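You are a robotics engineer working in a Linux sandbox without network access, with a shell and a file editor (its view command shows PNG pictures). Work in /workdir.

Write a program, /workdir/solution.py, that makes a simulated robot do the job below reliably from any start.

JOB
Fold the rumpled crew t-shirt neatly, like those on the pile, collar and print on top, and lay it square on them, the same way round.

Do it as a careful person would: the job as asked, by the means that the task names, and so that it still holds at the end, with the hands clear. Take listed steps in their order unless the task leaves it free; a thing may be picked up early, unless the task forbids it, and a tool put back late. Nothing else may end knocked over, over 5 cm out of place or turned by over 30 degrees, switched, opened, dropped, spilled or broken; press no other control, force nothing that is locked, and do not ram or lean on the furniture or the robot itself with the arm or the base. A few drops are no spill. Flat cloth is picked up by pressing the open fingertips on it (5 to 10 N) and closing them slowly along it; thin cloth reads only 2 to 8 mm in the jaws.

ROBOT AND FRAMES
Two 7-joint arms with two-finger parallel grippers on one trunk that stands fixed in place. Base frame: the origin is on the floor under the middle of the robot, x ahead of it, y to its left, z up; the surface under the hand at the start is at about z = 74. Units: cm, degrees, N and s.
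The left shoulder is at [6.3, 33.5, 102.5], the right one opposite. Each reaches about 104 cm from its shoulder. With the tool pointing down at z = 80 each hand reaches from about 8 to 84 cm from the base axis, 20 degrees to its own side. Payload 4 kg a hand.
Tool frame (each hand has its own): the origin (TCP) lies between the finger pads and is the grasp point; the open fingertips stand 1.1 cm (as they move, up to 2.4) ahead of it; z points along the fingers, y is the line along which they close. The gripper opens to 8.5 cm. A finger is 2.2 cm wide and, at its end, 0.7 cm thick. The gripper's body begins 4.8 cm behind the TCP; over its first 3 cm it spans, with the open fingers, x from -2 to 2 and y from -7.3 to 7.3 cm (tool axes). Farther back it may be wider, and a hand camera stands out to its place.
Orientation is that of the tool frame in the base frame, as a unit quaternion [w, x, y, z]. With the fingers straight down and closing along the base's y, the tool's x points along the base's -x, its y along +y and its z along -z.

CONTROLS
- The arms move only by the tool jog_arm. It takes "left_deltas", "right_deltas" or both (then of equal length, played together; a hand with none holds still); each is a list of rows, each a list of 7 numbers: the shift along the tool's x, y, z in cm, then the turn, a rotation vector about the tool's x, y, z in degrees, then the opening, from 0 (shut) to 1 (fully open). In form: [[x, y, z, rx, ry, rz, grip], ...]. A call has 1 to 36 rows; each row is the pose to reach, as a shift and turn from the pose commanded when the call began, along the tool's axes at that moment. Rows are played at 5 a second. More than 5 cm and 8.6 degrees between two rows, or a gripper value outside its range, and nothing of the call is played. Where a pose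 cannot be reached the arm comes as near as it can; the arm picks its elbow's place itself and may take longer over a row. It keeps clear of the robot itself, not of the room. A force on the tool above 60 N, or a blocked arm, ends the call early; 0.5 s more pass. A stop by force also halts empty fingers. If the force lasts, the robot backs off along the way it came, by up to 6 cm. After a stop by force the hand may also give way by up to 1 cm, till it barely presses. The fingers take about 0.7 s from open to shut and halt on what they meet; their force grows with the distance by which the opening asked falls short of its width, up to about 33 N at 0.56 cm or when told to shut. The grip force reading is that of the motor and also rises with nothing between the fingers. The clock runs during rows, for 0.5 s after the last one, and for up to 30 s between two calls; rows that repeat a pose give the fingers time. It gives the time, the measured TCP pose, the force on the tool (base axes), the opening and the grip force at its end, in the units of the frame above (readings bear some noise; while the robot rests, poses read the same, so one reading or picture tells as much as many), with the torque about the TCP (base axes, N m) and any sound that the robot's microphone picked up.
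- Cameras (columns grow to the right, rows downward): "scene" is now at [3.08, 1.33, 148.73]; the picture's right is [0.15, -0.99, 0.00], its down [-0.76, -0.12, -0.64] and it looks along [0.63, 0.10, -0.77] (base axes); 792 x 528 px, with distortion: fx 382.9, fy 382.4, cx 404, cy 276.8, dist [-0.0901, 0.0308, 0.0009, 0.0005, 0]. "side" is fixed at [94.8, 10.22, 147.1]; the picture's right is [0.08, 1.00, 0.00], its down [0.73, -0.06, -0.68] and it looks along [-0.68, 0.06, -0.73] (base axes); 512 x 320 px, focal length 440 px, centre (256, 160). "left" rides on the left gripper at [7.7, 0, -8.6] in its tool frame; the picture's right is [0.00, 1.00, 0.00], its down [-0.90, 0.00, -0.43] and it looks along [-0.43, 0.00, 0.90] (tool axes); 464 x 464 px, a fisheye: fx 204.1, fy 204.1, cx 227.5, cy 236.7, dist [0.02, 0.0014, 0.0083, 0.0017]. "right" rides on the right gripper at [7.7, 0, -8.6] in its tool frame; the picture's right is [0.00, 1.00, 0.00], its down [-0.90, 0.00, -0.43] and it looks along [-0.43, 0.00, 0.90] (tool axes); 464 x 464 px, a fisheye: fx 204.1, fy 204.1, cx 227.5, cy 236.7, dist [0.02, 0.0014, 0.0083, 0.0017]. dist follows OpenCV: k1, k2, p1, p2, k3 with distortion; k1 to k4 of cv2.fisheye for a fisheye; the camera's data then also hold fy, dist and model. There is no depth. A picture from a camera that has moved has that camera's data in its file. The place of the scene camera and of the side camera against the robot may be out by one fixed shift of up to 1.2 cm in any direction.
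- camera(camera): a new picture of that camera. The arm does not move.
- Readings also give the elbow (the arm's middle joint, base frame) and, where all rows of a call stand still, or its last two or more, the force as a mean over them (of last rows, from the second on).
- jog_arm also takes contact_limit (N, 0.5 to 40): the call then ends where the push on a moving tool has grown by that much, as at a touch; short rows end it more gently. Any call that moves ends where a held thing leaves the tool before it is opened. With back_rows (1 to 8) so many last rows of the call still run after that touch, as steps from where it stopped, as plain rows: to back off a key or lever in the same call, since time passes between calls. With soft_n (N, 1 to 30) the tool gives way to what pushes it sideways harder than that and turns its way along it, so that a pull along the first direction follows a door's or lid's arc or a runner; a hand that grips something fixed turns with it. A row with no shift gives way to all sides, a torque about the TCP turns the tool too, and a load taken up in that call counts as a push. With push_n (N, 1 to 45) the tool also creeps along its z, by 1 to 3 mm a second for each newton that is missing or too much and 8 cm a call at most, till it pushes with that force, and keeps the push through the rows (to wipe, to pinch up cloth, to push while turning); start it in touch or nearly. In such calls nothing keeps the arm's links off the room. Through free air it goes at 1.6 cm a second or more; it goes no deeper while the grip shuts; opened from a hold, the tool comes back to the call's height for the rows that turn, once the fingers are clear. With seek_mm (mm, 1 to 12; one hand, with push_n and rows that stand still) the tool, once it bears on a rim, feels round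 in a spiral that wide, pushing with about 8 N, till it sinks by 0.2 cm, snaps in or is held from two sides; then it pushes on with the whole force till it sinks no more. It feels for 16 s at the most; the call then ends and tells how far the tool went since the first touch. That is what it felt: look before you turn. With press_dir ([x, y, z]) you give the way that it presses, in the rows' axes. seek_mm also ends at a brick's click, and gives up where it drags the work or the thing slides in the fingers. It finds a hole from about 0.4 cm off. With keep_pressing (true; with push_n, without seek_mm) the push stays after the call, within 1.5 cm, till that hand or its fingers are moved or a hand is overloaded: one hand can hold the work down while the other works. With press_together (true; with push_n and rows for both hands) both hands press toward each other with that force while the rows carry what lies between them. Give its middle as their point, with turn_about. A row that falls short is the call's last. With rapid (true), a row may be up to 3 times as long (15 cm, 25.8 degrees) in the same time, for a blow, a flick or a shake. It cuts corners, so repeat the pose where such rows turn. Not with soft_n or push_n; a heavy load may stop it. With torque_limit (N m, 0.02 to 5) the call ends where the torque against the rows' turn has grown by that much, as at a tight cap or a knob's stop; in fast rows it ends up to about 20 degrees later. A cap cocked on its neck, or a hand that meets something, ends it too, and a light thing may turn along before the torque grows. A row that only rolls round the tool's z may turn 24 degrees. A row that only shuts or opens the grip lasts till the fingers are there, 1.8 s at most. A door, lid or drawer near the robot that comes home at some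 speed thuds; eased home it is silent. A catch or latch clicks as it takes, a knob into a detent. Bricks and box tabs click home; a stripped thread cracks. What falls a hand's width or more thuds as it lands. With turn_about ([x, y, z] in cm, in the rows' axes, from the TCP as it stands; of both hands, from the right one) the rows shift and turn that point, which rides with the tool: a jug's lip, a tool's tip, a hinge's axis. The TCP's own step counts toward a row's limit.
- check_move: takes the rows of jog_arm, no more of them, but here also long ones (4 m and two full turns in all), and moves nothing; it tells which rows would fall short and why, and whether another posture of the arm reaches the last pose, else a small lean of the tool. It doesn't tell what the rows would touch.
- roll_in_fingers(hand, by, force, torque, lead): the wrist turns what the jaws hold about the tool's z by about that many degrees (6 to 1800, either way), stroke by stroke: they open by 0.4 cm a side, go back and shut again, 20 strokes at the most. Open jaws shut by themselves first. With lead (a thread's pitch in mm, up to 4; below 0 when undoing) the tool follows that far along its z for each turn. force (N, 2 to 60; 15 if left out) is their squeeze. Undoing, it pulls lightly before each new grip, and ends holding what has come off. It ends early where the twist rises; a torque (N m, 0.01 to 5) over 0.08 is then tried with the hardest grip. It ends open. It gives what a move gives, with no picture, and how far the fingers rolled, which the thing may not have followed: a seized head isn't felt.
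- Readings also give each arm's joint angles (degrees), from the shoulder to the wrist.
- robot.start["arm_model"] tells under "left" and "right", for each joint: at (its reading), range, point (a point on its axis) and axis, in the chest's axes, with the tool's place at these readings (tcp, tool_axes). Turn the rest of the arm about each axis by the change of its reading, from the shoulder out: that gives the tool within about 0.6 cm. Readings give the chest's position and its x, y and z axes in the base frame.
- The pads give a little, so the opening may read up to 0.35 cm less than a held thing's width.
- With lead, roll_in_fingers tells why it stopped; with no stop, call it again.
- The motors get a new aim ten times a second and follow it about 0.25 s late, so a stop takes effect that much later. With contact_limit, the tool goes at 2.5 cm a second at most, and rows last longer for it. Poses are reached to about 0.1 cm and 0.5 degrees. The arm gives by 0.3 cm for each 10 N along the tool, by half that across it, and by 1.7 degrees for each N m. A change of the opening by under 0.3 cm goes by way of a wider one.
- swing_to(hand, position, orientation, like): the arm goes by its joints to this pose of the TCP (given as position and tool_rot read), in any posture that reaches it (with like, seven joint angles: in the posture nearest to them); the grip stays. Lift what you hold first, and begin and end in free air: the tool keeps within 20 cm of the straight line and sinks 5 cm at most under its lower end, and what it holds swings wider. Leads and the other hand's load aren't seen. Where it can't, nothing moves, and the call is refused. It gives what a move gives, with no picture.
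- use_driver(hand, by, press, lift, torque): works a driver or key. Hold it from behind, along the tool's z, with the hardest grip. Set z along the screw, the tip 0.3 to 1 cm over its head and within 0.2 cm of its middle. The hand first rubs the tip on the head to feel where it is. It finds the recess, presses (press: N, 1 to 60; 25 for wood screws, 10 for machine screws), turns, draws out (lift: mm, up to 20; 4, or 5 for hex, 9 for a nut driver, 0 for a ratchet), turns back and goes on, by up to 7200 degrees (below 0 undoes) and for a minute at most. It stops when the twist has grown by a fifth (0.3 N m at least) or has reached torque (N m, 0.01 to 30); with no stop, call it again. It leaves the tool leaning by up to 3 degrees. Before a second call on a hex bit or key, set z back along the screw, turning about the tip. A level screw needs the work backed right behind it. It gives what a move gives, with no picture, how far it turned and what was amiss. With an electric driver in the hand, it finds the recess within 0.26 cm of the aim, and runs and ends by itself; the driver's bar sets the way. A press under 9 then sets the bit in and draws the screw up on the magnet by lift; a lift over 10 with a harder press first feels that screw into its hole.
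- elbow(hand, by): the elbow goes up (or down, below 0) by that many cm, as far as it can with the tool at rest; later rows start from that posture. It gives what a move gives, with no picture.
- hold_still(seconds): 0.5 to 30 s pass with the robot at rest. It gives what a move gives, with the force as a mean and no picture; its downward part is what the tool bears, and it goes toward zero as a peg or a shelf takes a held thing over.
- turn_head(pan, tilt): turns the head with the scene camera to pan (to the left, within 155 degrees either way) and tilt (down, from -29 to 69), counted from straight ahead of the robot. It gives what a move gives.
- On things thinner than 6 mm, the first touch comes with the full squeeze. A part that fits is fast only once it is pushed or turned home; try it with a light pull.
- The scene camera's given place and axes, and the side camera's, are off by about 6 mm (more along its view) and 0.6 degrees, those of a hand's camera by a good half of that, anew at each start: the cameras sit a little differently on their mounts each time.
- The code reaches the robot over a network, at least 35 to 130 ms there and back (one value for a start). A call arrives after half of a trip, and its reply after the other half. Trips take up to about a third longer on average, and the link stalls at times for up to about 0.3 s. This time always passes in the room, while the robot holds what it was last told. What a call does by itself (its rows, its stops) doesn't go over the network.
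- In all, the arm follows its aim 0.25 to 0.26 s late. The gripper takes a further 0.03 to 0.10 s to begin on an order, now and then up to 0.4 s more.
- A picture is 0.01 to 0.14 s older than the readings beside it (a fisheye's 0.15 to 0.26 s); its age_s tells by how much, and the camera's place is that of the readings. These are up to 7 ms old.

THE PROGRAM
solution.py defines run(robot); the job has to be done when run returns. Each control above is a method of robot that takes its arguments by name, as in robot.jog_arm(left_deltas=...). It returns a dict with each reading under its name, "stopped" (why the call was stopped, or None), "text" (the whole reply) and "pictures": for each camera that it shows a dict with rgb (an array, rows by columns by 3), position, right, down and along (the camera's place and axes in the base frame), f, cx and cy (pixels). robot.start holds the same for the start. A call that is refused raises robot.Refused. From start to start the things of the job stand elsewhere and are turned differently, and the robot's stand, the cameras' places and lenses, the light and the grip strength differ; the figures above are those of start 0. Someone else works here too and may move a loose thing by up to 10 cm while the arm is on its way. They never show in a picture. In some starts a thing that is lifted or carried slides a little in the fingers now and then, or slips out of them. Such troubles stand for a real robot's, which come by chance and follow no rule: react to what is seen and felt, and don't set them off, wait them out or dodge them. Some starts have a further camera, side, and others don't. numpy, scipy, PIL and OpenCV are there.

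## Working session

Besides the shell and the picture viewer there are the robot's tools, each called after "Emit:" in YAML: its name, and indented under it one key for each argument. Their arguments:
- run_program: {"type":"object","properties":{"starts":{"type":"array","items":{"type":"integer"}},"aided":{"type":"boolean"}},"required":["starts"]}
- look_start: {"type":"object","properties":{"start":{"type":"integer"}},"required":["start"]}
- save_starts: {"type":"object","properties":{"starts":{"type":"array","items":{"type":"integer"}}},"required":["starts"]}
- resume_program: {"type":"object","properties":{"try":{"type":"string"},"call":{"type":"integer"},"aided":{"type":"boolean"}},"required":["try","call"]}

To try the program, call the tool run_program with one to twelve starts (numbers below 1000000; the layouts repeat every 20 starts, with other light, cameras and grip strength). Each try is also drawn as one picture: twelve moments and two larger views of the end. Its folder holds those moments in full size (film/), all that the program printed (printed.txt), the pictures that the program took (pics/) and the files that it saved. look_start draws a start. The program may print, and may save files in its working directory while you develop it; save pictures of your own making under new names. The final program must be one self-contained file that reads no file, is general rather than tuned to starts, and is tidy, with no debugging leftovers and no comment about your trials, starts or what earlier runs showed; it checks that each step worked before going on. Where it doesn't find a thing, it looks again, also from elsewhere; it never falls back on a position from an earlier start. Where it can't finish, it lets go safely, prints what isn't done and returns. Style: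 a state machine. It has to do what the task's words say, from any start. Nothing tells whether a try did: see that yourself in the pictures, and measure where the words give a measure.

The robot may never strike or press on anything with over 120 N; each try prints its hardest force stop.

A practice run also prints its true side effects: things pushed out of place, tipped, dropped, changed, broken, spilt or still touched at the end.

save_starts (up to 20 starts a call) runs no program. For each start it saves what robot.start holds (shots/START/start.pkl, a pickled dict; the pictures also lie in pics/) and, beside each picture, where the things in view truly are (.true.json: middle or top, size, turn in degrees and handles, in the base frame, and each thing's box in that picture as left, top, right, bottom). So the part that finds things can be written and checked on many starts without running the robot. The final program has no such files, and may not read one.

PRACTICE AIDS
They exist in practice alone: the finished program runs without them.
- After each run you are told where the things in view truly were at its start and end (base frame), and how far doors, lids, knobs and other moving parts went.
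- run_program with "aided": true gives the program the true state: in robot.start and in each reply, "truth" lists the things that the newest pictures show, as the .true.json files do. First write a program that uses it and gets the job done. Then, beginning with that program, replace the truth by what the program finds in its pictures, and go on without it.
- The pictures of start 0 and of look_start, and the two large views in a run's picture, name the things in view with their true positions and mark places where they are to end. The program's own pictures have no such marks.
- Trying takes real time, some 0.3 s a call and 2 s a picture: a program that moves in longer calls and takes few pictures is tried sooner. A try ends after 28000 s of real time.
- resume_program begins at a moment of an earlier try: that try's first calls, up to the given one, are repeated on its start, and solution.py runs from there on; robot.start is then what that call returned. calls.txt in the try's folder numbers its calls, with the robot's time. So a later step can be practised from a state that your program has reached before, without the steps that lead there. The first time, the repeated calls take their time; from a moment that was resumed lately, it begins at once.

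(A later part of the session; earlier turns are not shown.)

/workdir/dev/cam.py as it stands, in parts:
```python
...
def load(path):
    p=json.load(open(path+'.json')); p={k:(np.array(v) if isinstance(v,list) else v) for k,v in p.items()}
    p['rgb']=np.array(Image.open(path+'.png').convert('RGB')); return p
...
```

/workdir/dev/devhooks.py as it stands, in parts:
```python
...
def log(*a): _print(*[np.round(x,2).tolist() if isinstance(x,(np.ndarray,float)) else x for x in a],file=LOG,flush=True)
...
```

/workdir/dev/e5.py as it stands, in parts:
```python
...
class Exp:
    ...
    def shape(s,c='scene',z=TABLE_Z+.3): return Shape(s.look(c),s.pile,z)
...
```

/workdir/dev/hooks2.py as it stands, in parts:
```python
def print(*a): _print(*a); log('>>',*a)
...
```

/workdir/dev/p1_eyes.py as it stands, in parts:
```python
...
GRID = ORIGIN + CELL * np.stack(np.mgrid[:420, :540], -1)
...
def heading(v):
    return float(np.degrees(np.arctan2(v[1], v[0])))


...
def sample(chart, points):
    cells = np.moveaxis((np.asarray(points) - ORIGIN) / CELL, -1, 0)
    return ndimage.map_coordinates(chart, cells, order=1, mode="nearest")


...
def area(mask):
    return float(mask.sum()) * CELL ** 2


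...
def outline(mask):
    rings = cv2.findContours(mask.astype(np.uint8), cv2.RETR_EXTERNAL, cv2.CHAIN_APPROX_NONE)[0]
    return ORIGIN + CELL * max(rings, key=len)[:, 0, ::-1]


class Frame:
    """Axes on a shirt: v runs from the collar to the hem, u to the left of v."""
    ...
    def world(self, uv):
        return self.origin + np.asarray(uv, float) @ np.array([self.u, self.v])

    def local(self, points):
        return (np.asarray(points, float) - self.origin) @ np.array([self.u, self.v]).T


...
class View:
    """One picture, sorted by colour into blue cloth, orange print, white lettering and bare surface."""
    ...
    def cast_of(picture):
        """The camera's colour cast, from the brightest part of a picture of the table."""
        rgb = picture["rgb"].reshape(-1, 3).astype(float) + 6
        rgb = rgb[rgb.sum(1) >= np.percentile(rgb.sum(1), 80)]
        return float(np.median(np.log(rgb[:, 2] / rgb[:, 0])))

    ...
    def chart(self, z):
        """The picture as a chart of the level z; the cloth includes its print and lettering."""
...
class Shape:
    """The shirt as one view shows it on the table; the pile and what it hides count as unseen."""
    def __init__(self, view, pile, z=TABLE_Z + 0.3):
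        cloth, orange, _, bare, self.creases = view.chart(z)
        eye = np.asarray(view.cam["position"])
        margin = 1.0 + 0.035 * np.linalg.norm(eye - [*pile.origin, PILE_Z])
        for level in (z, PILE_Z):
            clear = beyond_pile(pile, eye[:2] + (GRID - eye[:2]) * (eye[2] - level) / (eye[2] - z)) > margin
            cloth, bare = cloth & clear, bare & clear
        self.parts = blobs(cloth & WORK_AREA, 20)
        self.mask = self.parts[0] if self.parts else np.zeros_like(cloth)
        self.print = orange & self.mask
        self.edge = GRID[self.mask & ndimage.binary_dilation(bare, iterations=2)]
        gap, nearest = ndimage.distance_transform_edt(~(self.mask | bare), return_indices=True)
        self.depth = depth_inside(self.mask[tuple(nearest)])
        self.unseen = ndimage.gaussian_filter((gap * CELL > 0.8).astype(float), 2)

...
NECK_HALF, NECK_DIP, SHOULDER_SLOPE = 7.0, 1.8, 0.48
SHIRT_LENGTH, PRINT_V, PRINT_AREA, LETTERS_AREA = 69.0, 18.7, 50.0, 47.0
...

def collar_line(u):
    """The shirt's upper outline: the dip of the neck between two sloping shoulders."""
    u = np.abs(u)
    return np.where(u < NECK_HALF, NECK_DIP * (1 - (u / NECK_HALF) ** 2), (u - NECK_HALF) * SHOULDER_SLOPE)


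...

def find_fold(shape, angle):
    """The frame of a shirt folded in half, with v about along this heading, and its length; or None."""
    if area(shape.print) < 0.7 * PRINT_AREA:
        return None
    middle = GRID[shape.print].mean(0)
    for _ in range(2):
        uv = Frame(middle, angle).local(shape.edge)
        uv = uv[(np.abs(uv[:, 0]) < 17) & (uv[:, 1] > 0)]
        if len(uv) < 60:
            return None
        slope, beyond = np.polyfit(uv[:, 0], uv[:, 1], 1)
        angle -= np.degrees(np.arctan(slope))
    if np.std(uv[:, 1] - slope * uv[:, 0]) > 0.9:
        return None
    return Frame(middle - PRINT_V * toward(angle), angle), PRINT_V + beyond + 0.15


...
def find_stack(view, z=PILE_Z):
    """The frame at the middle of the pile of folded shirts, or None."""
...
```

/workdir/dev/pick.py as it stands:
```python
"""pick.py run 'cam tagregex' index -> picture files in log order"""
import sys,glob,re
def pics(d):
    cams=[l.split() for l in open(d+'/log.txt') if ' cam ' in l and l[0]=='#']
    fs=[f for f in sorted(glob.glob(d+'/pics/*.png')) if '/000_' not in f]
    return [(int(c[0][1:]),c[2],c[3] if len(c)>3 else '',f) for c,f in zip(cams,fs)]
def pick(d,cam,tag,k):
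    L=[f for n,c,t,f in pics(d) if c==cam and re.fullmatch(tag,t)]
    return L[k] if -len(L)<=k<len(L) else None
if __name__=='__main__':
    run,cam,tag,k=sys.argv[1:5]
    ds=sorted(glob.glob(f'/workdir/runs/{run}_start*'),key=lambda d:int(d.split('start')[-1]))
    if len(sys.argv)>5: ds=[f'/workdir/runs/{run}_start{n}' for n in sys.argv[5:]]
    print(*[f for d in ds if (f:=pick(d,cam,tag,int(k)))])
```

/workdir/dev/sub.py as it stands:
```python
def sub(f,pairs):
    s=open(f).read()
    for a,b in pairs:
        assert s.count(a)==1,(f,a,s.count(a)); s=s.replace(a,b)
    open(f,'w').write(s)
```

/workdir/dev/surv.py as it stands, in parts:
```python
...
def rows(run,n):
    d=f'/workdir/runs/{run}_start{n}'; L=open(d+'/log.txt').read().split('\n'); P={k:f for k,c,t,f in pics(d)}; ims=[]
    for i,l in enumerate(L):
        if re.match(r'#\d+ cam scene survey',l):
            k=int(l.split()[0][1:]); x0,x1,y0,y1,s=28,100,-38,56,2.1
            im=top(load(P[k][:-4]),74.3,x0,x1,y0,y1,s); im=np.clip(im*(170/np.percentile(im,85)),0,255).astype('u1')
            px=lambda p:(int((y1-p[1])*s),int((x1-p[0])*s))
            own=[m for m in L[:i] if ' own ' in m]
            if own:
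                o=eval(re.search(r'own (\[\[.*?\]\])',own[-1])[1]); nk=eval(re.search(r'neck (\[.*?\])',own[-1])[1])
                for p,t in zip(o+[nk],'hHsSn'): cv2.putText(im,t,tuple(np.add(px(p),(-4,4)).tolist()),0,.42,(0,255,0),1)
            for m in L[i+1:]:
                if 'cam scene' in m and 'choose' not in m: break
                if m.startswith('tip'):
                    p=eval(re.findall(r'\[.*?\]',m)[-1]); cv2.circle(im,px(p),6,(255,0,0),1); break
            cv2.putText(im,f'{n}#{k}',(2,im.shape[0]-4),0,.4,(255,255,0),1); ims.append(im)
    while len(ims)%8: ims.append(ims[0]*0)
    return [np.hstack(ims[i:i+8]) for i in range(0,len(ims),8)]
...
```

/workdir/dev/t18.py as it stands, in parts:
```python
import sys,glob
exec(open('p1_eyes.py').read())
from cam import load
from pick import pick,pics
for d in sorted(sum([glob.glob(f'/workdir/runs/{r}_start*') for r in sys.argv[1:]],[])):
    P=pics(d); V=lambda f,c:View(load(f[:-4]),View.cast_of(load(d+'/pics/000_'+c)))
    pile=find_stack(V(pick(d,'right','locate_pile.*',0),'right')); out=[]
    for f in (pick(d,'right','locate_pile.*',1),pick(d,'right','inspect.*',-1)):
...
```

View /tmp/a.png

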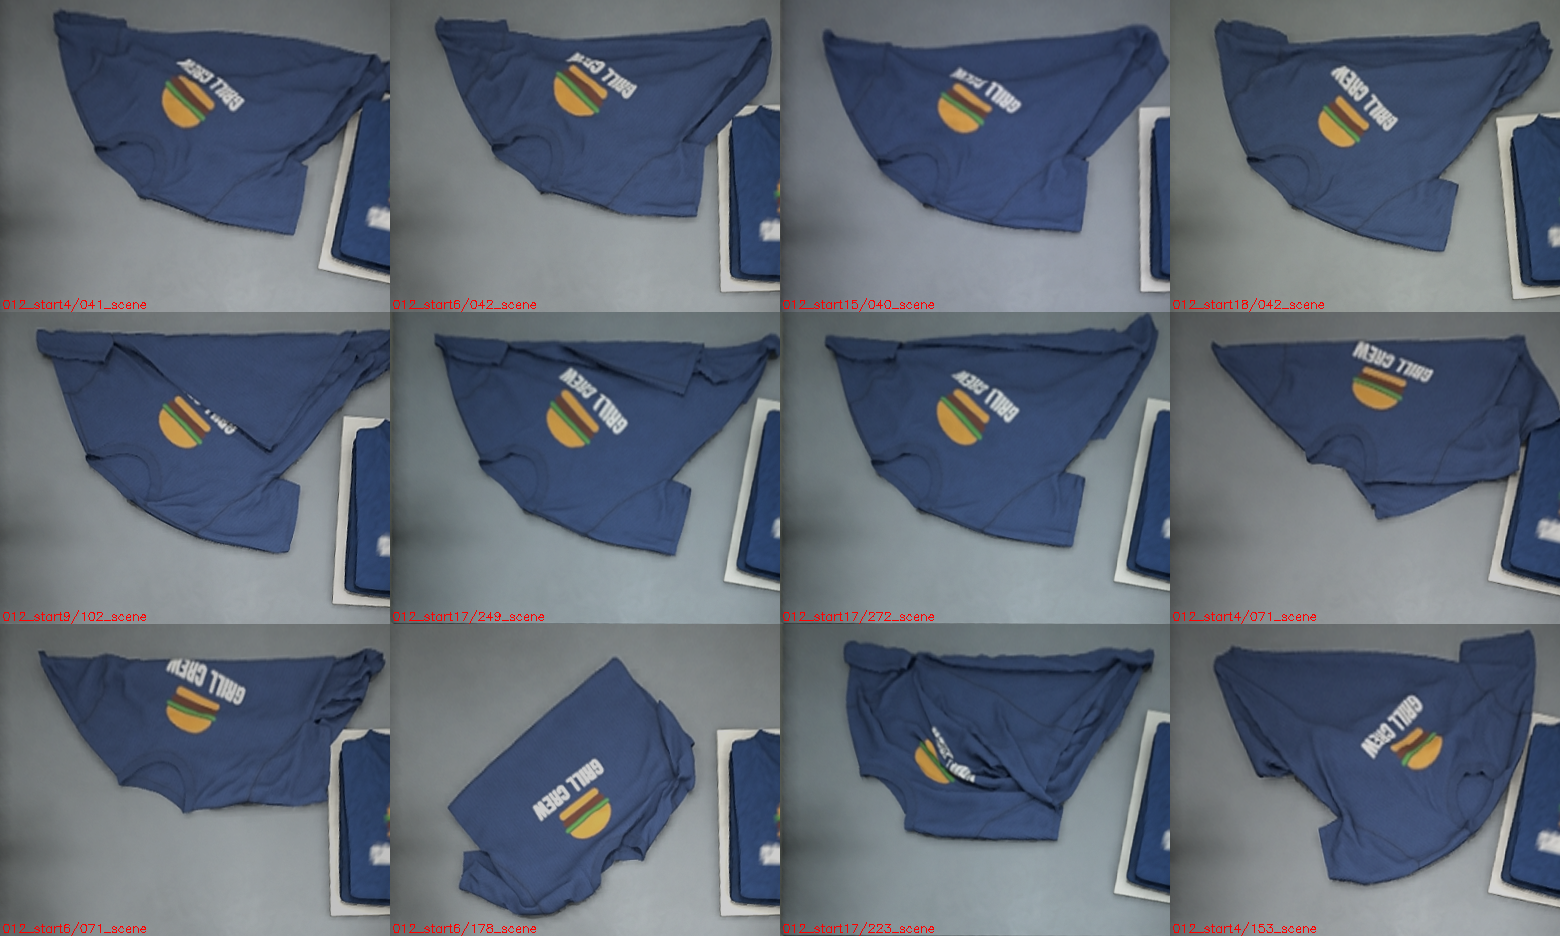

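```bash
cd /workdir/dev; cp p1_eyes.py p1_v12.py; cp p2_arms.py p2_v12.py; cp p3_job.py p3_v12.py; python3 - <<'EOF'
from sub import sub
s=open('p1_eyes.py').read()
old=s[s.index('def collar_line'):s.index('def find_fold')]
sub('p1_eyes.py',[(old,'''def collar_line(u, dip=NECK_DIP):
    """The shirt's upper outline: the dip of the neck between two sloping shoulders."""
    u = np.abs(u)
    return np.where(u < NECK_HALF, dip * (1 - (u / NECK_HALF) ** 2), (u - NECK_HALF) * SHOULDER_SLOPE)


def find_collar(shape):
    """The frame at the neck that fits the outline and the print best, and its misfit in cm.

    The back of the shirt may fill the dip of the neck, so the depth of the dip is fitted too.
    """
    u = np.arange(-20.0, 21)
    weight = np.where(np.abs(u) <= NECK_HALF + 1, 1.0, 0.6)
    chest = np.array([[a, b] for a in (-9, 0, 9) for b in (8, 14)], float)
    middle, share = GRID[shape.print].mean(0), min(1.0, area(shape.print) / PRINT_AREA)

    def misfit(pose):
        frame = Frame(pose[:2], pose[2])
        points = frame.world(np.c_[u, collar_line(u, pose[3])])
        unseen = sample(shape.unseen, points)
        return np.r_[weight * (1 - unseen) * sample(shape.depth, points), 0.5 * weight * unseen,
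                     np.minimum(sample(shape.depth, frame.world(chest)) - 2, 0),
                     share * (frame.local(middle) - [0, PRINT_V + 1]) * [0.6, 0.2], 0.2 * (pose[3] - NECK_DIP)]

    guesses = [np.r_[point, heading(middle - point), NECK_DIP / 2] for point in outline(shape.mask)[::4]]
    guesses.sort(key=lambda pose: np.sum(misfit(pose) ** 2))
    best = min((optimize.least_squares(misfit, pose, x_scale=[1, 1, 5, 1], diff_step=1e-3, max_nfev=20)
                for pose in guesses[:10]), key=lambda fit: fit.cost)
    return Frame(best.x[:2], (best.x[2] + 180) % 360 - 180), float(np.sqrt(2 * best.cost / np.sum(weight ** 2)))


'''),
('cloth, orange, _, bare, self.creases = view.chart(z)','cloth, orange, letters, bare, self.creases = view.chart(z)'),
('self.print = orange & self.mask','self.print, self.letters = orange & self.mask, letters & self.mask'),
])
EOF
cat > ds.py <<'EOF'
"""cache of all survey shapes with truth"""
import glob,re,pickle,numpy as np
from pick import *
from cam import load
exec(open('p1_eyes.py').read())
D=[]
for d in sorted(sum([glob.glob(f'/workdir/runs/{r}_start*') for r in ('009','010','011','012')],[])):
    L=open(d+'/log.txt').read().split('\n'); P=pics(d); V=lambda f,c:View(load(f[:-4]),View.cast_of(load(d+'/pics/000_'+c)))
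    pile=find_stack(V(pick(d,'right','locate_pile.*',0),'right')); F={k:f for k,c,t,f in P}; own=None; last=''
    for i,l in enumerate(L):
        if ' own ' in l: own=l
        if l.startswith('>> ') and l[3]!=' ' and 'survey' not in l: last=l[3:]
        if re.match(r'#\d+ cam scene survey',l):
            k=int(l.split()[0][1:])
            if last in('get ready',) or d.endswith('010_start13'): continue
            sh=Shape(V(F[k],'scene'),pile)
            nxt=([m[3:] for m in L[i:] if m.startswith('>> ')]+[''])[0]
            D.append(dict(name=d[14:].replace('_start',' ')+f'#{k}',f=F[k],last=last,nxt=nxt,own=np.array(eval(re.search(r'own (\[\[.*?\]\])',own)[1])+[eval(re.search(r'neck (\[.*?\])',own)[1])]),
               sh={a:(v.astype('f2') if getattr(v,'dtype',0)in('f8','f4') and a!='edge' else v) for a,v in sh.__dict__.items() if a!='parts'}))
pickle.dump(D,open('/tmp/ds.pkl','wb')); print(len(D))
EOF
python3 ds.py; cat > t19.py <<'EOF'
import pickle,time
exec(open('p1_eyes.py').read())
for e in pickle.load(open('/tmp/ds.pkl','rb')):
    sh=Shape.__new__(Shape); sh.__dict__={a:(v.astype('f8') if v.dtype=='f2' else v) for a,v in e['sh'].items()}
    if area(sh.mask)<1400 or area(sh.print)<7.5 or e['nxt'].startswith('fold sides'): continue
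    fr,m=find_collar(sh); o=fr.local(e['own'][:,:2])
    good=abs(o[4,0])<4 and abs(o[4,1]-2)<4
    pr=fr.local(GRID[sh.print].mean(0))
    print('GOOD' if good else 'bad ',f"{m:.2f}",e['name'],e['nxt'][:7],'ang',round(fr.angle),'A',round(area(sh.mask)),'P',round(area(sh.print)),pr.round(1),'L',round(area(sh.letters)),(fr.local(GRID[sh.letters].mean(0))-pr).round() if area(sh.letters)>3 else '','n',o[4].round(1),'s',o[2].round(),o[3].round())
EOF
python3 t19.py | sort -k2,2n
```

```text
185
GOOD 0.12 009 8#30 fold in ang -33 A 1931 P 55 [ 0.1 19.4] L 57 [-1.  7.] n [0.2 2.2] s [32. 16.] [-34.  15.]
GOOD 0.12 010 14#35 fold in ang -45 A 2259 P 54 [-0.3 19.1] L 60 [-0.  8.] n [1.  2.8] s [34. 13.] [-33.  16.]
GOOD 0.13 011 1007#35 fold in ang -45 A 2462 P 52 [-0.2 19.3] L 59 [-0.  8.] n [-0.3  2.1] s [34. 14.] [-32.  18.]
GOOD 0.13 011 13#34 fold in ang -45 A 2414 P 50 [-0.3 19.1] L 60 [0. 8.] n [-1.2  3.1] s [31. 14.] [-36.  16.]
GOOD 0.13 011 8#34 fold in ang -47 A 2376 P 52 [-0.5 19. ] L 57 [-0.  8.] n [0.4 2.2] s [34. 13.] [-33.  17.]
GOOD 0.13 012 11#35 fold in ang -46 A 2398 P 52 [-0.3 19.7] L 47 [-1.  8.] n [-0.8  2.8] s [32. 16.] [-36.  16.]
GOOD 0.14 009 11#34 fold in ang -45 A 2433 P 48 [-0.5 19.4] L 59 [-0.  8.] n [-0.7  2.8] s [32. 15.] [-35.  15.]
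GOOD 0.14 009 5#31 fold in ang -33 A 1914 P 55 [-0.2 19.4] L 26 [-6.  7.] n [-0.6  1.4] s [32. 14.] [-35.  12.]
GOOD 0.14 010 19#33 fold in ang -42 A 2093 P 54 [-0.1 19.1] L 50 [-0.  8.] n [0.8 1.8] s [33. 11.] [-34.  15.]
GOOD 0.14 011 1#30 fold in ang -45 A 2289 P 57 [-0.  19.5] L 50 [-1.  8.] n [-0.2  3.3] s [33. 15.] [-35.  16.]
GOOD 0.14 011 14#35 fold in ang -42 A 2190 P 57 [-0.3 19.7] L 49 [-1.  8.] n [0.8 2.4] s [34. 13.] [-33.  16.]
GOOD 0.14 011 3#34 fold in ang -45 A 2371 P 51 [-0.3 19. ] L 59 [-0.  8.] n [1.3 2.3] s [35. 13.] [-33.  17.]
GOOD 0.14 012 17#31 fold in ang -40 A 2428 P 54 [-0.4 19.6] L 59 [-0.  8.] n [0.4 0.4] s [34. 14.] [-34.  13.]
GOOD 0.14 012 2#44 fold in ang -43 A 2388 P 57 [-0.  19.7] L 49 [-0.  8.] n [-0.1  1.8] s [33. 14.] [-35.  15.]
GOOD 0.15 010 12#35 fold in ang -45 A 2500 P 52 [-0.5 19.8] L 60 [-0.  8.] n [-0.6  0.7] s [33. 13.] [-35.  14.]
GOOD 0.15 010 17#32 fold in ang -41 A 2399 P 56 [-0.4 19.7] L 56 [-0.  8.] n [0.3 0.3] s [34. 14.] [-34.  13.]
GOOD 0.15 012 12#35 fold in ang -46 A 2468 P 52 [-0.1 19.7] L 59 [0. 8.] n [-0.5  0.8] s [34. 12.] [-35.  14.]
GOOD 0.15 012 77010#32 fold in ang -42 A 2412 P 54 [-0.3 19.8] L 57 [-0.  8.] n [-0.6  2.6] s [32. 14.] [-36.  15.]
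GOOD 0.16 009 3#33 fold in ang -46 A 2363 P 52 [-0.4 19.1] L 60 [-0.  8.] n [1.5 2.3] s [35. 13.] [-33.  16.]
GOOD 0.16 009 4#30 fold in ang -44 A 2305 P 55 [-0.3 19.7] L 55 [-0.  8.] n [-0.1  1.8] s [32. 12.] [-35.  14.]
GOOD 0.16 009 7#32 fold in ang -43 A 2350 P 56 [ 0.  19.6] L 59 [-0.  8.] n [-1.6  3.4] s [32. 15.] [-36.  16.]
GOOD 0.16 010 18#35 fold in ang -42 A 2290 P 53 [-0.4 19.9] L 53 [-0.  8.] n [-0.4  2.3] s [33. 14.] [-35.  16.]
GOOD 0.16 010 23#35 fold in ang -45 A 2335 P 51 [-0.3 19. ] L 56 [0. 8.] n [1.4 1.1] s [35. 13.] [-33.  15.]
GOOD 0.16 012 17#239 take co ang -43 A 2257 P 62 [ 0.4 20.5] L 49 [-1.  8.] n [-0.3 -1.2] s [32. 11.] [-34.  14.]
GOOD 0.16 012 18#56 fold in ang -29 A 1832 P 55 [-0.  19.6] L 50 [-2.  8.] n [-0.4  3.1] s [33. 14.] [-34.  16.]
GOOD 0.17 009 9#31 fold in ang -42 A 2468 P 55 [-0.3 20.2] L 49 [-0.  8.] n [-1.   1.6] s [33. 15.] [-35.  14.]
GOOD 0.17 010 20#35 fold in ang -46 A 2355 P 53 [-0.4 19.4] L 61 [-0.  8.] n [0.1 2.6] s [33. 14.] [-34.  16.]
GOOD 0.17 010 41#31 fold in ang -40 A 2324 P 51 [-0.5 19.5] L 50 [-0.  8.] n [1.5 1.5] s [35. 15.] [-33.  14.]
GOOD 0.17 011 0#34 fold in ang -47 A 2345 P 55 [-0.2 20.1] L 45 [-2.  8.] n [0.  1.6] s [33. 13.] [-34.  16.]
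GOOD 0.17 012 19#35 fold in ang -45 A 2421 P 52 [-0.4 19.1] L 62 [-0.  8.] n [0.8 1.7] s [34. 12.] [-33.  15.]
GOOD 0.18 009 2#32 fold in ang -43 A 2240 P 58 [-0.5 20.4] L 52 [-1.  8.] n [-0.4  0.7] s [31. 13.] [-35.  14.]
GOOD 0.18 010 22#31 fold in ang -41 A 2379 P 54 [-0.8 19.7] L 56 [-0.  8.] n [0.8 3.1] s [34. 16.] [-34.  15.]
GOOD 0.18 010 23#175 fold in ang -29 A 1904 P 53 [-0.2 19.7] L 52 [-1.  7.] n [1.4 0.9] s [35. 14.] [-33.  12.]
GOOD 0.18 012 4#32 take co ang -43 A 2131 P 56 [ 0.1 21.1] L 45 [-2.  8.] n [-0.4  0.3] s [33. 15.] [-34.  15.]
GOOD 0.18 012 7#44 fold in ang -44 A 2429 P 58 [-0.  20.6] L 62 [0. 8.] n [-1.9  2.1] s [32. 15.] [-37.  16.]
GOOD 0.19 009 1#30 fold in ang -46 A 2214 P 54 [ 0.1 18.9] L 50 [-0.  7.] n [-0.2  3.4] s [34. 16.] [-35.  16.]
GOOD 0.19 010 15#31 fold in ang -39 A 2186 P 53 [-0.3 19.7] L 56 [-1.  8.] n [1.5 2. ] s [34. 15.] [-33.  14.]
GOOD 0.19 010 16#34 fold in ang -47 A 2406 P 55 [-0.7 19.8] L 51 [-1.  8.] n [0.6 0.8] s [33. 12.] [-32.  16.]
GOOD 0.19 011 105#34 fold in ang -45 A 2420 P 53 [-0.4 19.5] L 56 [0. 8.] n [-0.7  3.3] s [31. 13.] [-35.  17.]
GOOD 0.19 011 106#31 fold in ang -42 A 2336 P 51 [-0.6 19.6] L 54 [-0.  8.] n [0.6 1. ] s [34. 14.] [-34.  14.]
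GOOD 0.19 011 5#34 fold in ang -44 A 2352 P 52 [-0.5 19.8] L 62 [0. 8.] n [-0.7  0.4] s [33. 12.] [-35.  14.]
GOOD 0.19 012 4#148 fold in ang -37 A 1856 P 54 [ 0.  20.1] L 27 [-6.  8.] n [0.  1.6] s [28. 14.] [-35.  13.]
GOOD 0.19 012 9#149 fold in ang -48 A 2578 P 54 [-0.5 20. ] L 57 [-0.  8.] n [-1.4  0.6] s [31. 14.] [-32.  18.]
GOOD 0.20 011 16#132 fold in ang 40 A 2019 P 10 [-1.  13.3] L 0  n [0.5 3. ] s [35. 14.] [-30.  14.]
GOOD 0.20 012 6#77 fold in ang 36 A 1742 P 51 [-0.9 18.8] L 56 [-0.  8.] n [-0.1  2.3] s [31. 20.] [-27.  19.]
GOOD 0.21 012 17#217 take co ang -45 A 2211 P 60 [ 0.2 20.6] L 58 [-1.  7.] n [-0. -1.] s [31. 11.] [-34.  14.]
GOOD 0.22 009 0#30 fold in ang -31 A 1978 P 53 [-0.3 19.5] L 51 [-1.  7.] n [-0.1  2.6] s [31. 14.] [-35.  13.]
GOOD 0.23 009 6#30 fold in ang -39 A 2199 P 54 [-0.3 20. ] L 55 [-1.  8.] n [-0.1  1.3] s [33. 12.] [-34.  14.]
GOOD 0.23 012 6#56 fold in ang -23 A 1679 P 52 [-0.5 20.1] L 33 [-5.  8.] n [0.2 1.2] s [32. 17.] [-33.  13.]
GOOD 0.24 012 18#33 take co ang -45 A 2269 P 52 [-0.9 20.2] L 60 [1. 8.] n [-0.6  2.2] s [32. 17.] [-35.  17.]
GOOD 0.25 010 20#186 fold in ang -46 A 2091 P 32 [-0.8 15.7] L 0  n [0.4 2.7] s [29.  9.] [-34.  16.]
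GOOD 0.25 012 6#33 take co ang -37 A 2022 P 55 [ 0.3 21.5] L 38 [-3.  7.] n [-0.2  0.4] s [32. 13.] [-34.  15.]
GOOD 0.25 012 6#95 fold in ang 39 A 1704 P 50 [-0.9 18.3] L 56 [-1.  7.] n [-0.1  2. ] s [30. 19.] [-25.  19.]
GOOD 0.27 012 17#261 fold in ang -32 A 1951 P 56 [ 0.1 20.1] L 53 [-1.  7.] n [ 0.9 -0. ] s [33. 11.] [-34.  13.]
GOOD 0.29 010 41#116 fold in ang 42 A 2101 P 36 [-0.  16.1] L 1  n [-0.4  2.9] s [30. 21.] [-32.  17.]
GOOD 0.30 012 9#127 take co ang -48 A 2459 P 54 [-1.1 19.7] L 57 [-0.  8.] n [-1.4  0.5] s [30. 14.] [-30.  18.]
GOOD 0.31 011 10#32 spread ang -42 A 2223 P 53 [ 0.3 21.4] L 46 [-3.  8.] n [ 1.1 -0.3] s [33. 16.] [-33.  14.]
GOOD 0.31 012 15#31 take co ang -38 A 2190 P 56 [ 0.3 21.2] L 41 [-3.  8.] n [1.  0.8] s [34. 15.] [-33.  15.]
GOOD 0.32 009 10#31 spread ang -42 A 2116 P 57 [-0.2 21.4] L 44 [-3.  7.] n [ 0.4 -0.2] s [32. 11.] [-34.  15.]
GOOD 0.32 012 9#106 take co ang -46 A 2453 P 53 [-0.7 20.2] L 50 [-1.  7.] n [-0.8  0.3] s [31. 13.] [-35.  16.]
GOOD 0.34 012 15#195 fold in ang -46 A 2147 P 42 [-0.7 15.8] L 6 [5. 4.] n [1.7 2.2] s [32. 12.] [-31.  15.]
GOOD 0.35 012 6#195 take co ang 38 A 2108 P 51 [-0.2 18.9] L 0  n [0.1 2.9] s [33. 18.] [-31.  22.]
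GOOD 0.37 012 6#113 fold in ang 41 A 1691 P 51 [-1.3 17.8] L 56 [-0.  7.] n [-0.2  1.7] s [29. 19.] [-25.  18.]
GOOD 0.39 010 22#192 fold in ang -34 A 2040 P 54 [ 1.1 18.2] L 48 [-2.  8.] n [0.  2.3] s [27. 16.] [-34.  13.]
GOOD 0.39 011 10#55 fold in ang -30 A 1881 P 55 [-0.1 20.3] L 31 [-5.  8.] n [1.7 1.4] s [35. 12.] [-32.  14.]
GOOD 0.39 011 16#84 spread ang 56 A 1999 P 63 [-0.8 18.5] L 38 [4. 8.] n [1.2 3.2] s [36. 16.] [-5.  2.]
GOOD 0.43 012 9#82 take co ang -46 A 2377 P 53 [-1.2 20.2] L 10 [-6.  7.] n [-1.2  0.1] s [32. 10.] [-36.  15.]
GOOD 0.45 010 23#151 spread ang 52 A 2040 P 52 [-0.2 18.5] L 47 [-1.  7.] n [-0.5  2.9] s [34. 17.] [-23.   7.]
GOOD 0.46 012 4#125 take co ang 56 A 2450 P 45 [-1.1 20.6] L 62 [-1.  8.] n [1.6 2. ] s [30. 19.] [-33.  13.]
GOOD 0.48 011 106#109 fold in ang -39 A 1631 P 49 [ 0.2 18.4] L 27 [-5.  8.] n [0.5 1.8] s [20.  4.] [-33.  13.]
GOOD 0.48 012 6#288 take co ang -40 A 1570 P 44 [-0.2 18.4] L 0  n [-0.9  2.6] s [11.  0.] [-35.  14.]
GOOD 0.48 012 6#313 take co ang -45 A 1594 P 51 [ 0.4 18. ] L 0  n [0.1 3. ] s [8. 0.] [-34.  13.]
GOOD 0.49 012 6#131 fold in ang 41 A 1661 P 51 [-1.9 17.1] L 55 [-0.  7.] n [-0.2  1.4] s [28. 21.] [-25.  17.]
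GOOD 0.52 012 17#192 take co ang -48 A 2062 P 30 [-1.4 12.4] L 25 [-2.  4.] n [-0.4  0.6] s [29. 13.] [-25.  22.]
bad  0.61 012 17#97 take co ang -49 A 1866 P 37 [ 4.9 17.8] L 0  n [6.7 3.6] s [-2. -1.] [-28.   7.]
GOOD 0.65 012 6#336 take co ang -49 A 1640 P 52 [ 1.7 17.8] L 0  n [1.9 3.3] s [5. 0.] [-32.  14.]
bad  0.68 010 22#169 spread ang -42 A 1931 P 56 [-2.8 17.4] L 43 [-2.  8.] n [-6.8  2.3] s [22. 11.] [-38.  18.]
bad  0.72 012 15#76 take co ang 19 A 2215 P 18 [ 2.1 43.8] L 0  n [ 9.2 32. ] s [36. 55.] [-25.  29.]
GOOD 0.73 012 15#53 take co ang -27 A 1742 P 54 [ 1.6 21.2] L 25 [-5.  8.] n [2.4 4.2] s [37. 14.] [-31.  16.]
GOOD 0.76 012 6#218 take co ang -44 A 1745 P 51 [-1.5 20.2] L 0  n [-1.3  2.7] s [13.  0.] [-35.  15.]
bad  0.82 011 16#108 spread ang 28 A 2232 P 8 [-1.8 42.6] L 0  n [ 7.6 28.7] s [34. 54.] [-28.  22.]
bad  0.85 012 11#110 take co ang -68 A 1818 P 11 [-2.3 46.6] L 0  n [-11.6  63.7] s [-31.  47.] [-11.  47.]
GOOD 0.88 012 6#263 take co ang -41 A 1834 P 45 [-2.3 20.3] L 23 [-6.  7.] n [-1.1  3.2] s [14.  0.] [-36.  13.]
GOOD 0.91 012 4#55 take co ang -33 A 1702 P 51 [ 3.5 22.2] L 21 [-5.  8.] n [1.1 3.5] s [36.  9.] [-30.  21.]
bad  0.91 012 6#430 take co ang 46 A 1592 P 13 [ 8.1 46.6] L 0  n [22.4 46.5] s [30. 46.] [11. 12.]
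GOOD 0.92 012 6#407 take co ang -50 A 1784 P 42 [-1.4 19.7] L 0  n [-2.3  3.2] s [ 1. -6.] [-36.  17.]
bad  0.93 010 23#79 spread ang 33 A 1805 P 25 [-6.7 20.6] L 24 [ 7. -1.] n [-16.4  12.9] s [  0. -10.] [20.  5.]
bad  1.00 012 6#148 take co ang 124 A 1807 P 52 [ 2.  28.8] L 57 [-7.  0.] n [13.3 30.3] s [ 1. 54.] [2. 9.]
GOOD 1.01 012 6#384 take co ang -52 A 1768 P 50 [-1.7 18.9] L 0  n [-2.7  3.1] s [ 1. -4.] [-37.  16.]
bad  1.03 012 6#360 take co ang -30 A 1610 P 40 [ 1.1 20.6] L 0  n [5.3 5.3] s [11. -1.] [-30.   7.]
bad  1.10 012 6#240 take co ang 49 A 1802 P 43 [ 4.2 39.8] L 22 [-7. -6.] n [20.8 41.3] s [26. 55.] [10.  6.]
bad  1.17 010 22#146 spread ang 174 A 1644 P 15 [-4.8 21.2] L 23 [-8. -0.] n [15.   8.2] s [ 5. 27.] [-3. 21.]
bad  1.45 010 23#103 spread ang -67 A 1732 P 38 [-2.8 50.3] L 0  n [-12.7  59.5] s [-24.  24.] [-27.  52.]
```

```bash
cd /workdir/dev; wc -l p1_eyes.py p2_arms.py p3_job.py; cat p1_eyes.py
```

```text
  278 p1_eyes.py
  259 p2_arms.py
  326 p3_job.py
  863 total
from collections import namedtuple

import cv2
import numpy as np
from scipy import ndimage, optimize
from scipy.spatial.transform import Rotation

HANDS = ("left", "right")
SIDE = {"left": 1, "right": -1}
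OTHER = {"left": "right", "right": "left"}
TABLE_Z, PILE_Z = 74.0, 78.7
PILE_SIZE = (27.0, 34.5)

# ---------------------------------------------------------------- charts: the table seen from above

CELL = 0.25
ORIGIN = np.array([10.0, -70.0])
GRID = ORIGIN + CELL * np.stack(np.mgrid[:420, :540], -1)
WORK_AREA = np.all((GRID > [22, -57]) & (GRID < [108, 57]), axis=-1)
Chart = namedtuple("Chart", "cloth orange letters bare creases")


def unit(v):
    return np.asarray(v, float) / (np.linalg.norm(v) + 1e-9)


def heading(v):
    return float(np.degrees(np.arctan2(v[1], v[0])))


def toward(angle):
    return np.array([np.cos(np.radians(angle)), np.sin(np.radians(angle))])


def sample(chart, points):
    cells = np.moveaxis((np.asarray(points) - ORIGIN) / CELL, -1, 0)
    return ndimage.map_coordinates(chart, cells, order=1, mode="nearest")


def depth_inside(mask):
    """Distance to the outline in cm: above 0 inside the mask, below 0 outside."""
    inside, outside = ndimage.distance_transform_edt(mask), ndimage.distance_transform_edt(~mask)
    return ndimage.gaussian_filter(np.where(mask, inside - 0.5, 0.5 - outside), 1.0) * CELL


def area(mask):
    return float(mask.sum()) * CELL ** 2


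def blobs(mask, least):
    """The connected parts of a chart that cover at least so many square cm, largest first."""
    labels, count = ndimage.label(mask)
    sizes = np.bincount(labels.ravel(), minlength=count + 1)
    return [labels == i for i in np.argsort(-sizes) if i and sizes[i] * CELL ** 2 >= least]


def outline(mask):
    rings = cv2.findContours(mask.astype(np.uint8), cv2.RETR_EXTERNAL, cv2.CHAIN_APPROX_NONE)[0]
    return ORIGIN + CELL * max(rings, key=len)[:, 0, ::-1]


class Frame:
    """Axes on a shirt: v runs from the collar to the hem, u to the left of v."""

    def __init__(self, origin, angle):
        self.origin, self.angle = np.array(origin, float), float(angle)
        self.v, self.u = toward(angle), toward(angle + 90)

    def world(self, uv):
        return self.origin + np.asarray(uv, float) @ np.array([self.u, self.v])

    def local(self, points):
        return (np.asarray(points, float) - self.origin) @ np.array([self.u, self.v]).T


def beyond_pile(pile, points):
    """How far points lie outside the pile's outline."""
    return np.max(np.abs(pile.local(points)) - np.divide(PILE_SIZE, 2), axis=-1)


class View:
    """One picture, sorted by colour into blue cloth, orange print, white lettering and bare surface."""

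    def __init__(self, picture, cast):
        self.cam = picture
        rgb = cv2.GaussianBlur(picture["rgb"].astype(np.float32), (0, 0), 0.7) + 6
        self.blue = np.log(rgb[..., 2] / rgb[..., 0]) - cast
        self.light = rgb.mean(-1)

    @staticmethod
    def cast_of(picture):
        """The camera's colour cast, from the brightest part of a picture of the table."""
        rgb = picture["rgb"].reshape(-1, 3).astype(float) + 6
        rgb = rgb[rgb.sum(1) >= np.percentile(rgb.sum(1), 80)]
        return float(np.median(np.log(rgb[:, 2] / rgb[:, 0])))

    def project(self, points):
        cam = self.cam
        offset = np.asarray(points, float) - cam["position"]
        x, y, z = (offset @ np.asarray(cam[axis]) for axis in ("right", "down", "along"))
        k = cam.get("dist", np.zeros(5))
        if cam.get("model") == "fisheye":
            radius = np.hypot(x, y) + 1e-9
            angle = np.arctan2(radius, z)
            bent = angle * np.polyval([k[3], k[2], k[1], k[0], 1], angle ** 2)
            a, b = x / radius * bent, y / radius * bent
            seen = bent * cam["f"] < 0.47 * self.light.shape[0]
        else:
            x, y = x / np.maximum(z, 1), y / np.maximum(z, 1)
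            r2 = x * x + y * y
            gain = np.polyval([k[4], k[1], k[0], 1], r2)
            a = x * gain + 2 * k[2] * x * y + k[3] * (r2 + 2 * x * x)
            b = y * gain + 2 * k[3] * x * y + k[2] * (r2 + 2 * y * y)
            seen = (z > 1) & (r2 < 3)
        col, row = a * cam["f"] + cam["cx"], b * cam.get("fy", cam["f"]) + cam["cy"]
        seen &= (col > 0) & (row > 0) & (col < self.light.shape[1] - 1) & (row < self.light.shape[0] - 1)
        return col.astype(np.float32), row.astype(np.float32), seen

    def chart(self, z):
        """The picture as a chart of the level z; the cloth includes its print and lettering."""
        col, row, seen = self.project(np.dstack([GRID, np.full(GRID.shape[:2], z)]))
        blue, light = (cv2.remap(image, col, row, cv2.INTER_LINEAR) for image in (self.blue, self.light))
        cloth = ndimage.binary_opening(seen & (blue > 0.27) & (light > 14))
        brightness = light / (np.median(light[cloth]) if cloth.any() else 255)
        orange = ndimage.binary_opening(seen & (blue < -0.3) & (brightness > 1.3), iterations=2)
        orange &= ndimage.binary_dilation(cloth, iterations=20)
        cloth = ndimage.binary_fill_holes(cloth | ndimage.binary_dilation(orange, iterations=2))
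        letters = ndimage.binary_erosion(cloth, iterations=4) & (np.abs(blue) < 0.3) & (brightness > 1.6)
        bare = seen & (np.abs(blue) < 0.25)
        if bare.any():
            bare &= light > 0.4 * np.percentile(light[bare], 90)
        bare = ndimage.binary_opening(bare & ~cloth, iterations=2)
        creases = 1 - light / (ndimage.grey_closing(light, size=9) + 1e-6)
        return Chart(cloth, orange, letters, np.any([np.zeros_like(bare), *blobs(bare, 60)], axis=0), creases)


class Shape:
    """The shirt as one view shows it on the table; the pile and what it hides count as unseen."""

    def __init__(self, view, pile, z=TABLE_Z + 0.3):
        cloth, orange, letters, bare, self.creases = view.chart(z)
        eye = np.asarray(view.cam["position"])
        margin = 1.0 + 0.035 * np.linalg.norm(eye - [*pile.origin, PILE_Z])
        for level in (z, PILE_Z):
            clear = beyond_pile(pile, eye[:2] + (GRID - eye[:2]) * (eye[2] - level) / (eye[2] - z)) > margin
            cloth, bare = cloth & clear, bare & clear
        self.parts = blobs(cloth & WORK_AREA, 20)
        self.mask = self.parts[0] if self.parts else np.zeros_like(cloth)
        self.print, self.letters = orange & self.mask, letters & self.mask
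        self.edge = GRID[self.mask & ndimage.binary_dilation(bare, iterations=2)]
        gap, nearest = ndimage.distance_transform_edt(~(self.mask | bare), return_indices=True)
        self.depth = depth_inside(self.mask[tuple(nearest)])
        self.unseen = ndimage.gaussian_filter((gap * CELL > 0.8).astype(float), 2)

    def cloth_near(self, point, radius):
        return GRID[np.any([self.mask, *self.parts], axis=0) & (np.linalg.norm(GRID - point, axis=-1) < radius)]

    def tip_near(self, point, direction, radius=5.5):
        """The end of the cloth in a direction, or None if it does not end within this circle."""
        cloth = self.cloth_near(point, radius)
        if len(cloth) < 30:
            return None
        ahead = cloth @ direction
        tip = cloth[ahead > ahead.max() - 1.5].mean(0)
        tip += direction * (ahead.max() - tip @ direction)
        return tip if (tip - point) @ direction < radius - 0.5 else None

    def edge_near(self, point, inward, reach=3.0):
        """Where a line through a point enters the cloth, or None."""
        line = point + np.arange(-reach, reach, 0.1)[:, None] * inward
        inside = sample(self.depth, line) > 0
        return line[np.argmax(inside)] if inside.any() and not inside[0] else None

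    def drift_from(self, other, point):
        """The shift that lays another view's outline on this one round a point, or None if they differ."""
        edge = self.edge[(np.linalg.norm(self.edge - point, axis=1) < 20) & (sample(other.unseen, self.edge) < 0.3)]
        if len(edge) < 20:
            return None
        fit = optimize.least_squares(lambda shift: np.r_[sample(other.depth, edge - shift) - 0.15, 0.3 * shift],
                                     [0.01, 0.01], loss="cauchy", f_scale=0.5)
        return fit.x if np.mean(np.abs(fit.fun[:-2]) < 0.6) > 0.6 else None


# ---------------------------------------------------------------- reading the shirt and the pile

NECK_HALF, NECK_DIP, SHOULDER_SLOPE = 7.0, 1.8, 0.48
SHIRT_LENGTH, PRINT_V, PRINT_AREA, LETTERS_AREA = 69.0, 18.7, 50.0, 47.0
MISSING = "nothing new lies on the pile"


def collar_line(u, dip=NECK_DIP):
    """The shirt's upper outline: the dip of the neck between two sloping shoulders."""
    u = np.abs(u)
    return np.where(u < NECK_HALF, dip * (1 - (u / NECK_HALF) ** 2), (u - NECK_HALF) * SHOULDER_SLOPE)


def find_collar(shape):
    """The frame at the neck that fits the outline and the print best, and its misfit in cm.

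    The back of the shirt may fill the dip of the neck, so the depth of the dip is fitted too.
    """
    u = np.arange(-20.0, 21)
    weight = np.where(np.abs(u) <= NECK_HALF + 1, 1.0, 0.6)
    chest = np.array([[a, b] for a in (-9, 0, 9) for b in (8, 14)], float)
    middle, share = GRID[shape.print].mean(0), min(1.0, area(shape.print) / PRINT_AREA)

    def misfit(pose):
        frame = Frame(pose[:2], pose[2])
        points = frame.world(np.c_[u, collar_line(u, pose[3])])
        unseen = sample(shape.unseen, points)
        return np.r_[weight * (1 - unseen) * sample(shape.depth, points), 0.5 * weight * unseen,
                     np.minimum(sample(shape.depth, frame.world(chest)) - 2, 0),
                     share * (frame.local(middle) - [0, PRINT_V + 1]) * [0.6, 0.2], 0.2 * (pose[3] - NECK_DIP)]

    guesses = [np.r_[point, heading(middle - point), NECK_DIP / 2] for point in outline(shape.mask)[::4]]
    guesses.sort(key=lambda pose: np.sum(misfit(pose) ** 2))
    best = min((optimize.least_squares(misfit, pose, x_scale=[1, 1, 5, 1], diff_step=1e-3, max_nfev=20)
                for pose in guesses[:10]), key=lambda fit: fit.cost)
    return Frame(best.x[:2], (best.x[2] + 180) % 360 - 180), float(np.sqrt(2 * best.cost / np.sum(weight ** 2)))


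def find_fold(shape, angle):
    """The frame of a shirt folded in half, with v about along this heading, and its length; or None."""
    if area(shape.print) < 0.7 * PRINT_AREA:
        return None
    middle = GRID[shape.print].mean(0)
    for _ in range(2):
        uv = Frame(middle, angle).local(shape.edge)
        uv = uv[(np.abs(uv[:, 0]) < 17) & (uv[:, 1] > 0)]
        if len(uv) < 60:
            return None
        slope, beyond = np.polyfit(uv[:, 0], uv[:, 1], 1)
        angle -= np.degrees(np.arctan(slope))
    if np.std(uv[:, 1] - slope * uv[:, 0]) > 0.9:
        return None
    return Frame(middle - PRINT_V * toward(angle), angle), PRINT_V + beyond + 0.15


def shoulder_creases(creases, frame):
    """How dark the deepest crease across the chest is on each side; a collar tucked under makes a dark one."""
    patch = np.stack(np.meshgrid(np.arange(8, 12, CELL), np.arange(5, 13, CELL)), -1)
    return [sample(creases, frame.world(patch * [side, 1])).max(0).mean() for side in (1, -1)]


def find_stack(view, z=PILE_Z):
    """The frame at the middle of the pile of folded shirts, or None."""
    cloth, orange, letters, _, _ = view.chart(z)
    for mask in blobs(cloth, 600):
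        centre, sides, angle = cv2.minAreaRect(outline(mask).astype(np.float32))
        if min(area(mask & orange), area(mask & letters)) < 0.5 * PRINT_AREA or area(mask) < 0.85 * sides[0] * sides[1]:
            continue
        frame = Frame(centre, angle if sides[0] > sides[1] else angle + 90)
        if (GRID[mask & letters].mean(0) - GRID[mask & orange].mean(0)) @ frame.v < 0:
            frame = Frame(centre, frame.angle + 180)
        if np.allclose(sorted(sides), PILE_SIZE, atol=3.5):
            return Frame(centre, frame.angle % 360)
    return None


def packet_flaw(view, pile):
    """What is wrong with the shirt on top of the pile, or None if it lies neat and square."""
    chart = view.chart(PILE_Z + 2.3)
    uv, beyond = pile.local(GRID), beyond_pile(pile, GRID)
    cloth = np.any([np.zeros_like(chart.cloth), *[part for part in blobs(chart.cloth, 20) if beyond[part].min() < 0]], axis=0)
    if area(cloth & (beyond > -0.5)) < 20:
        return MISSING
    if area(cloth & (beyond > 2.5)) > 12:
        return "cloth sticks out over the pile's edge"
    orange, letters = cloth & chart.orange, cloth & chart.letters
    if area(orange) < 0.75 * PRINT_AREA or area(letters) < 0.72 * LETTERS_AREA:
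        return "the print is partly covered"
    if np.linalg.norm(uv[orange].mean(0) - [0, PRINT_V - PILE_SIZE[1] / 2]) > 3.5:
        return "the print is off the pile's middle"
    if abs(np.polyfit(*uv[letters].T, 1)[0]) > np.tan(np.radians(10)):
        return "the print is askew"
    if max(shoulder_creases(chart.creases, Frame(GRID[orange].mean(0) - PRINT_V * pile.v, pile.angle))) > 0.2:
        return "the collar does not lie flat"
    return None
```

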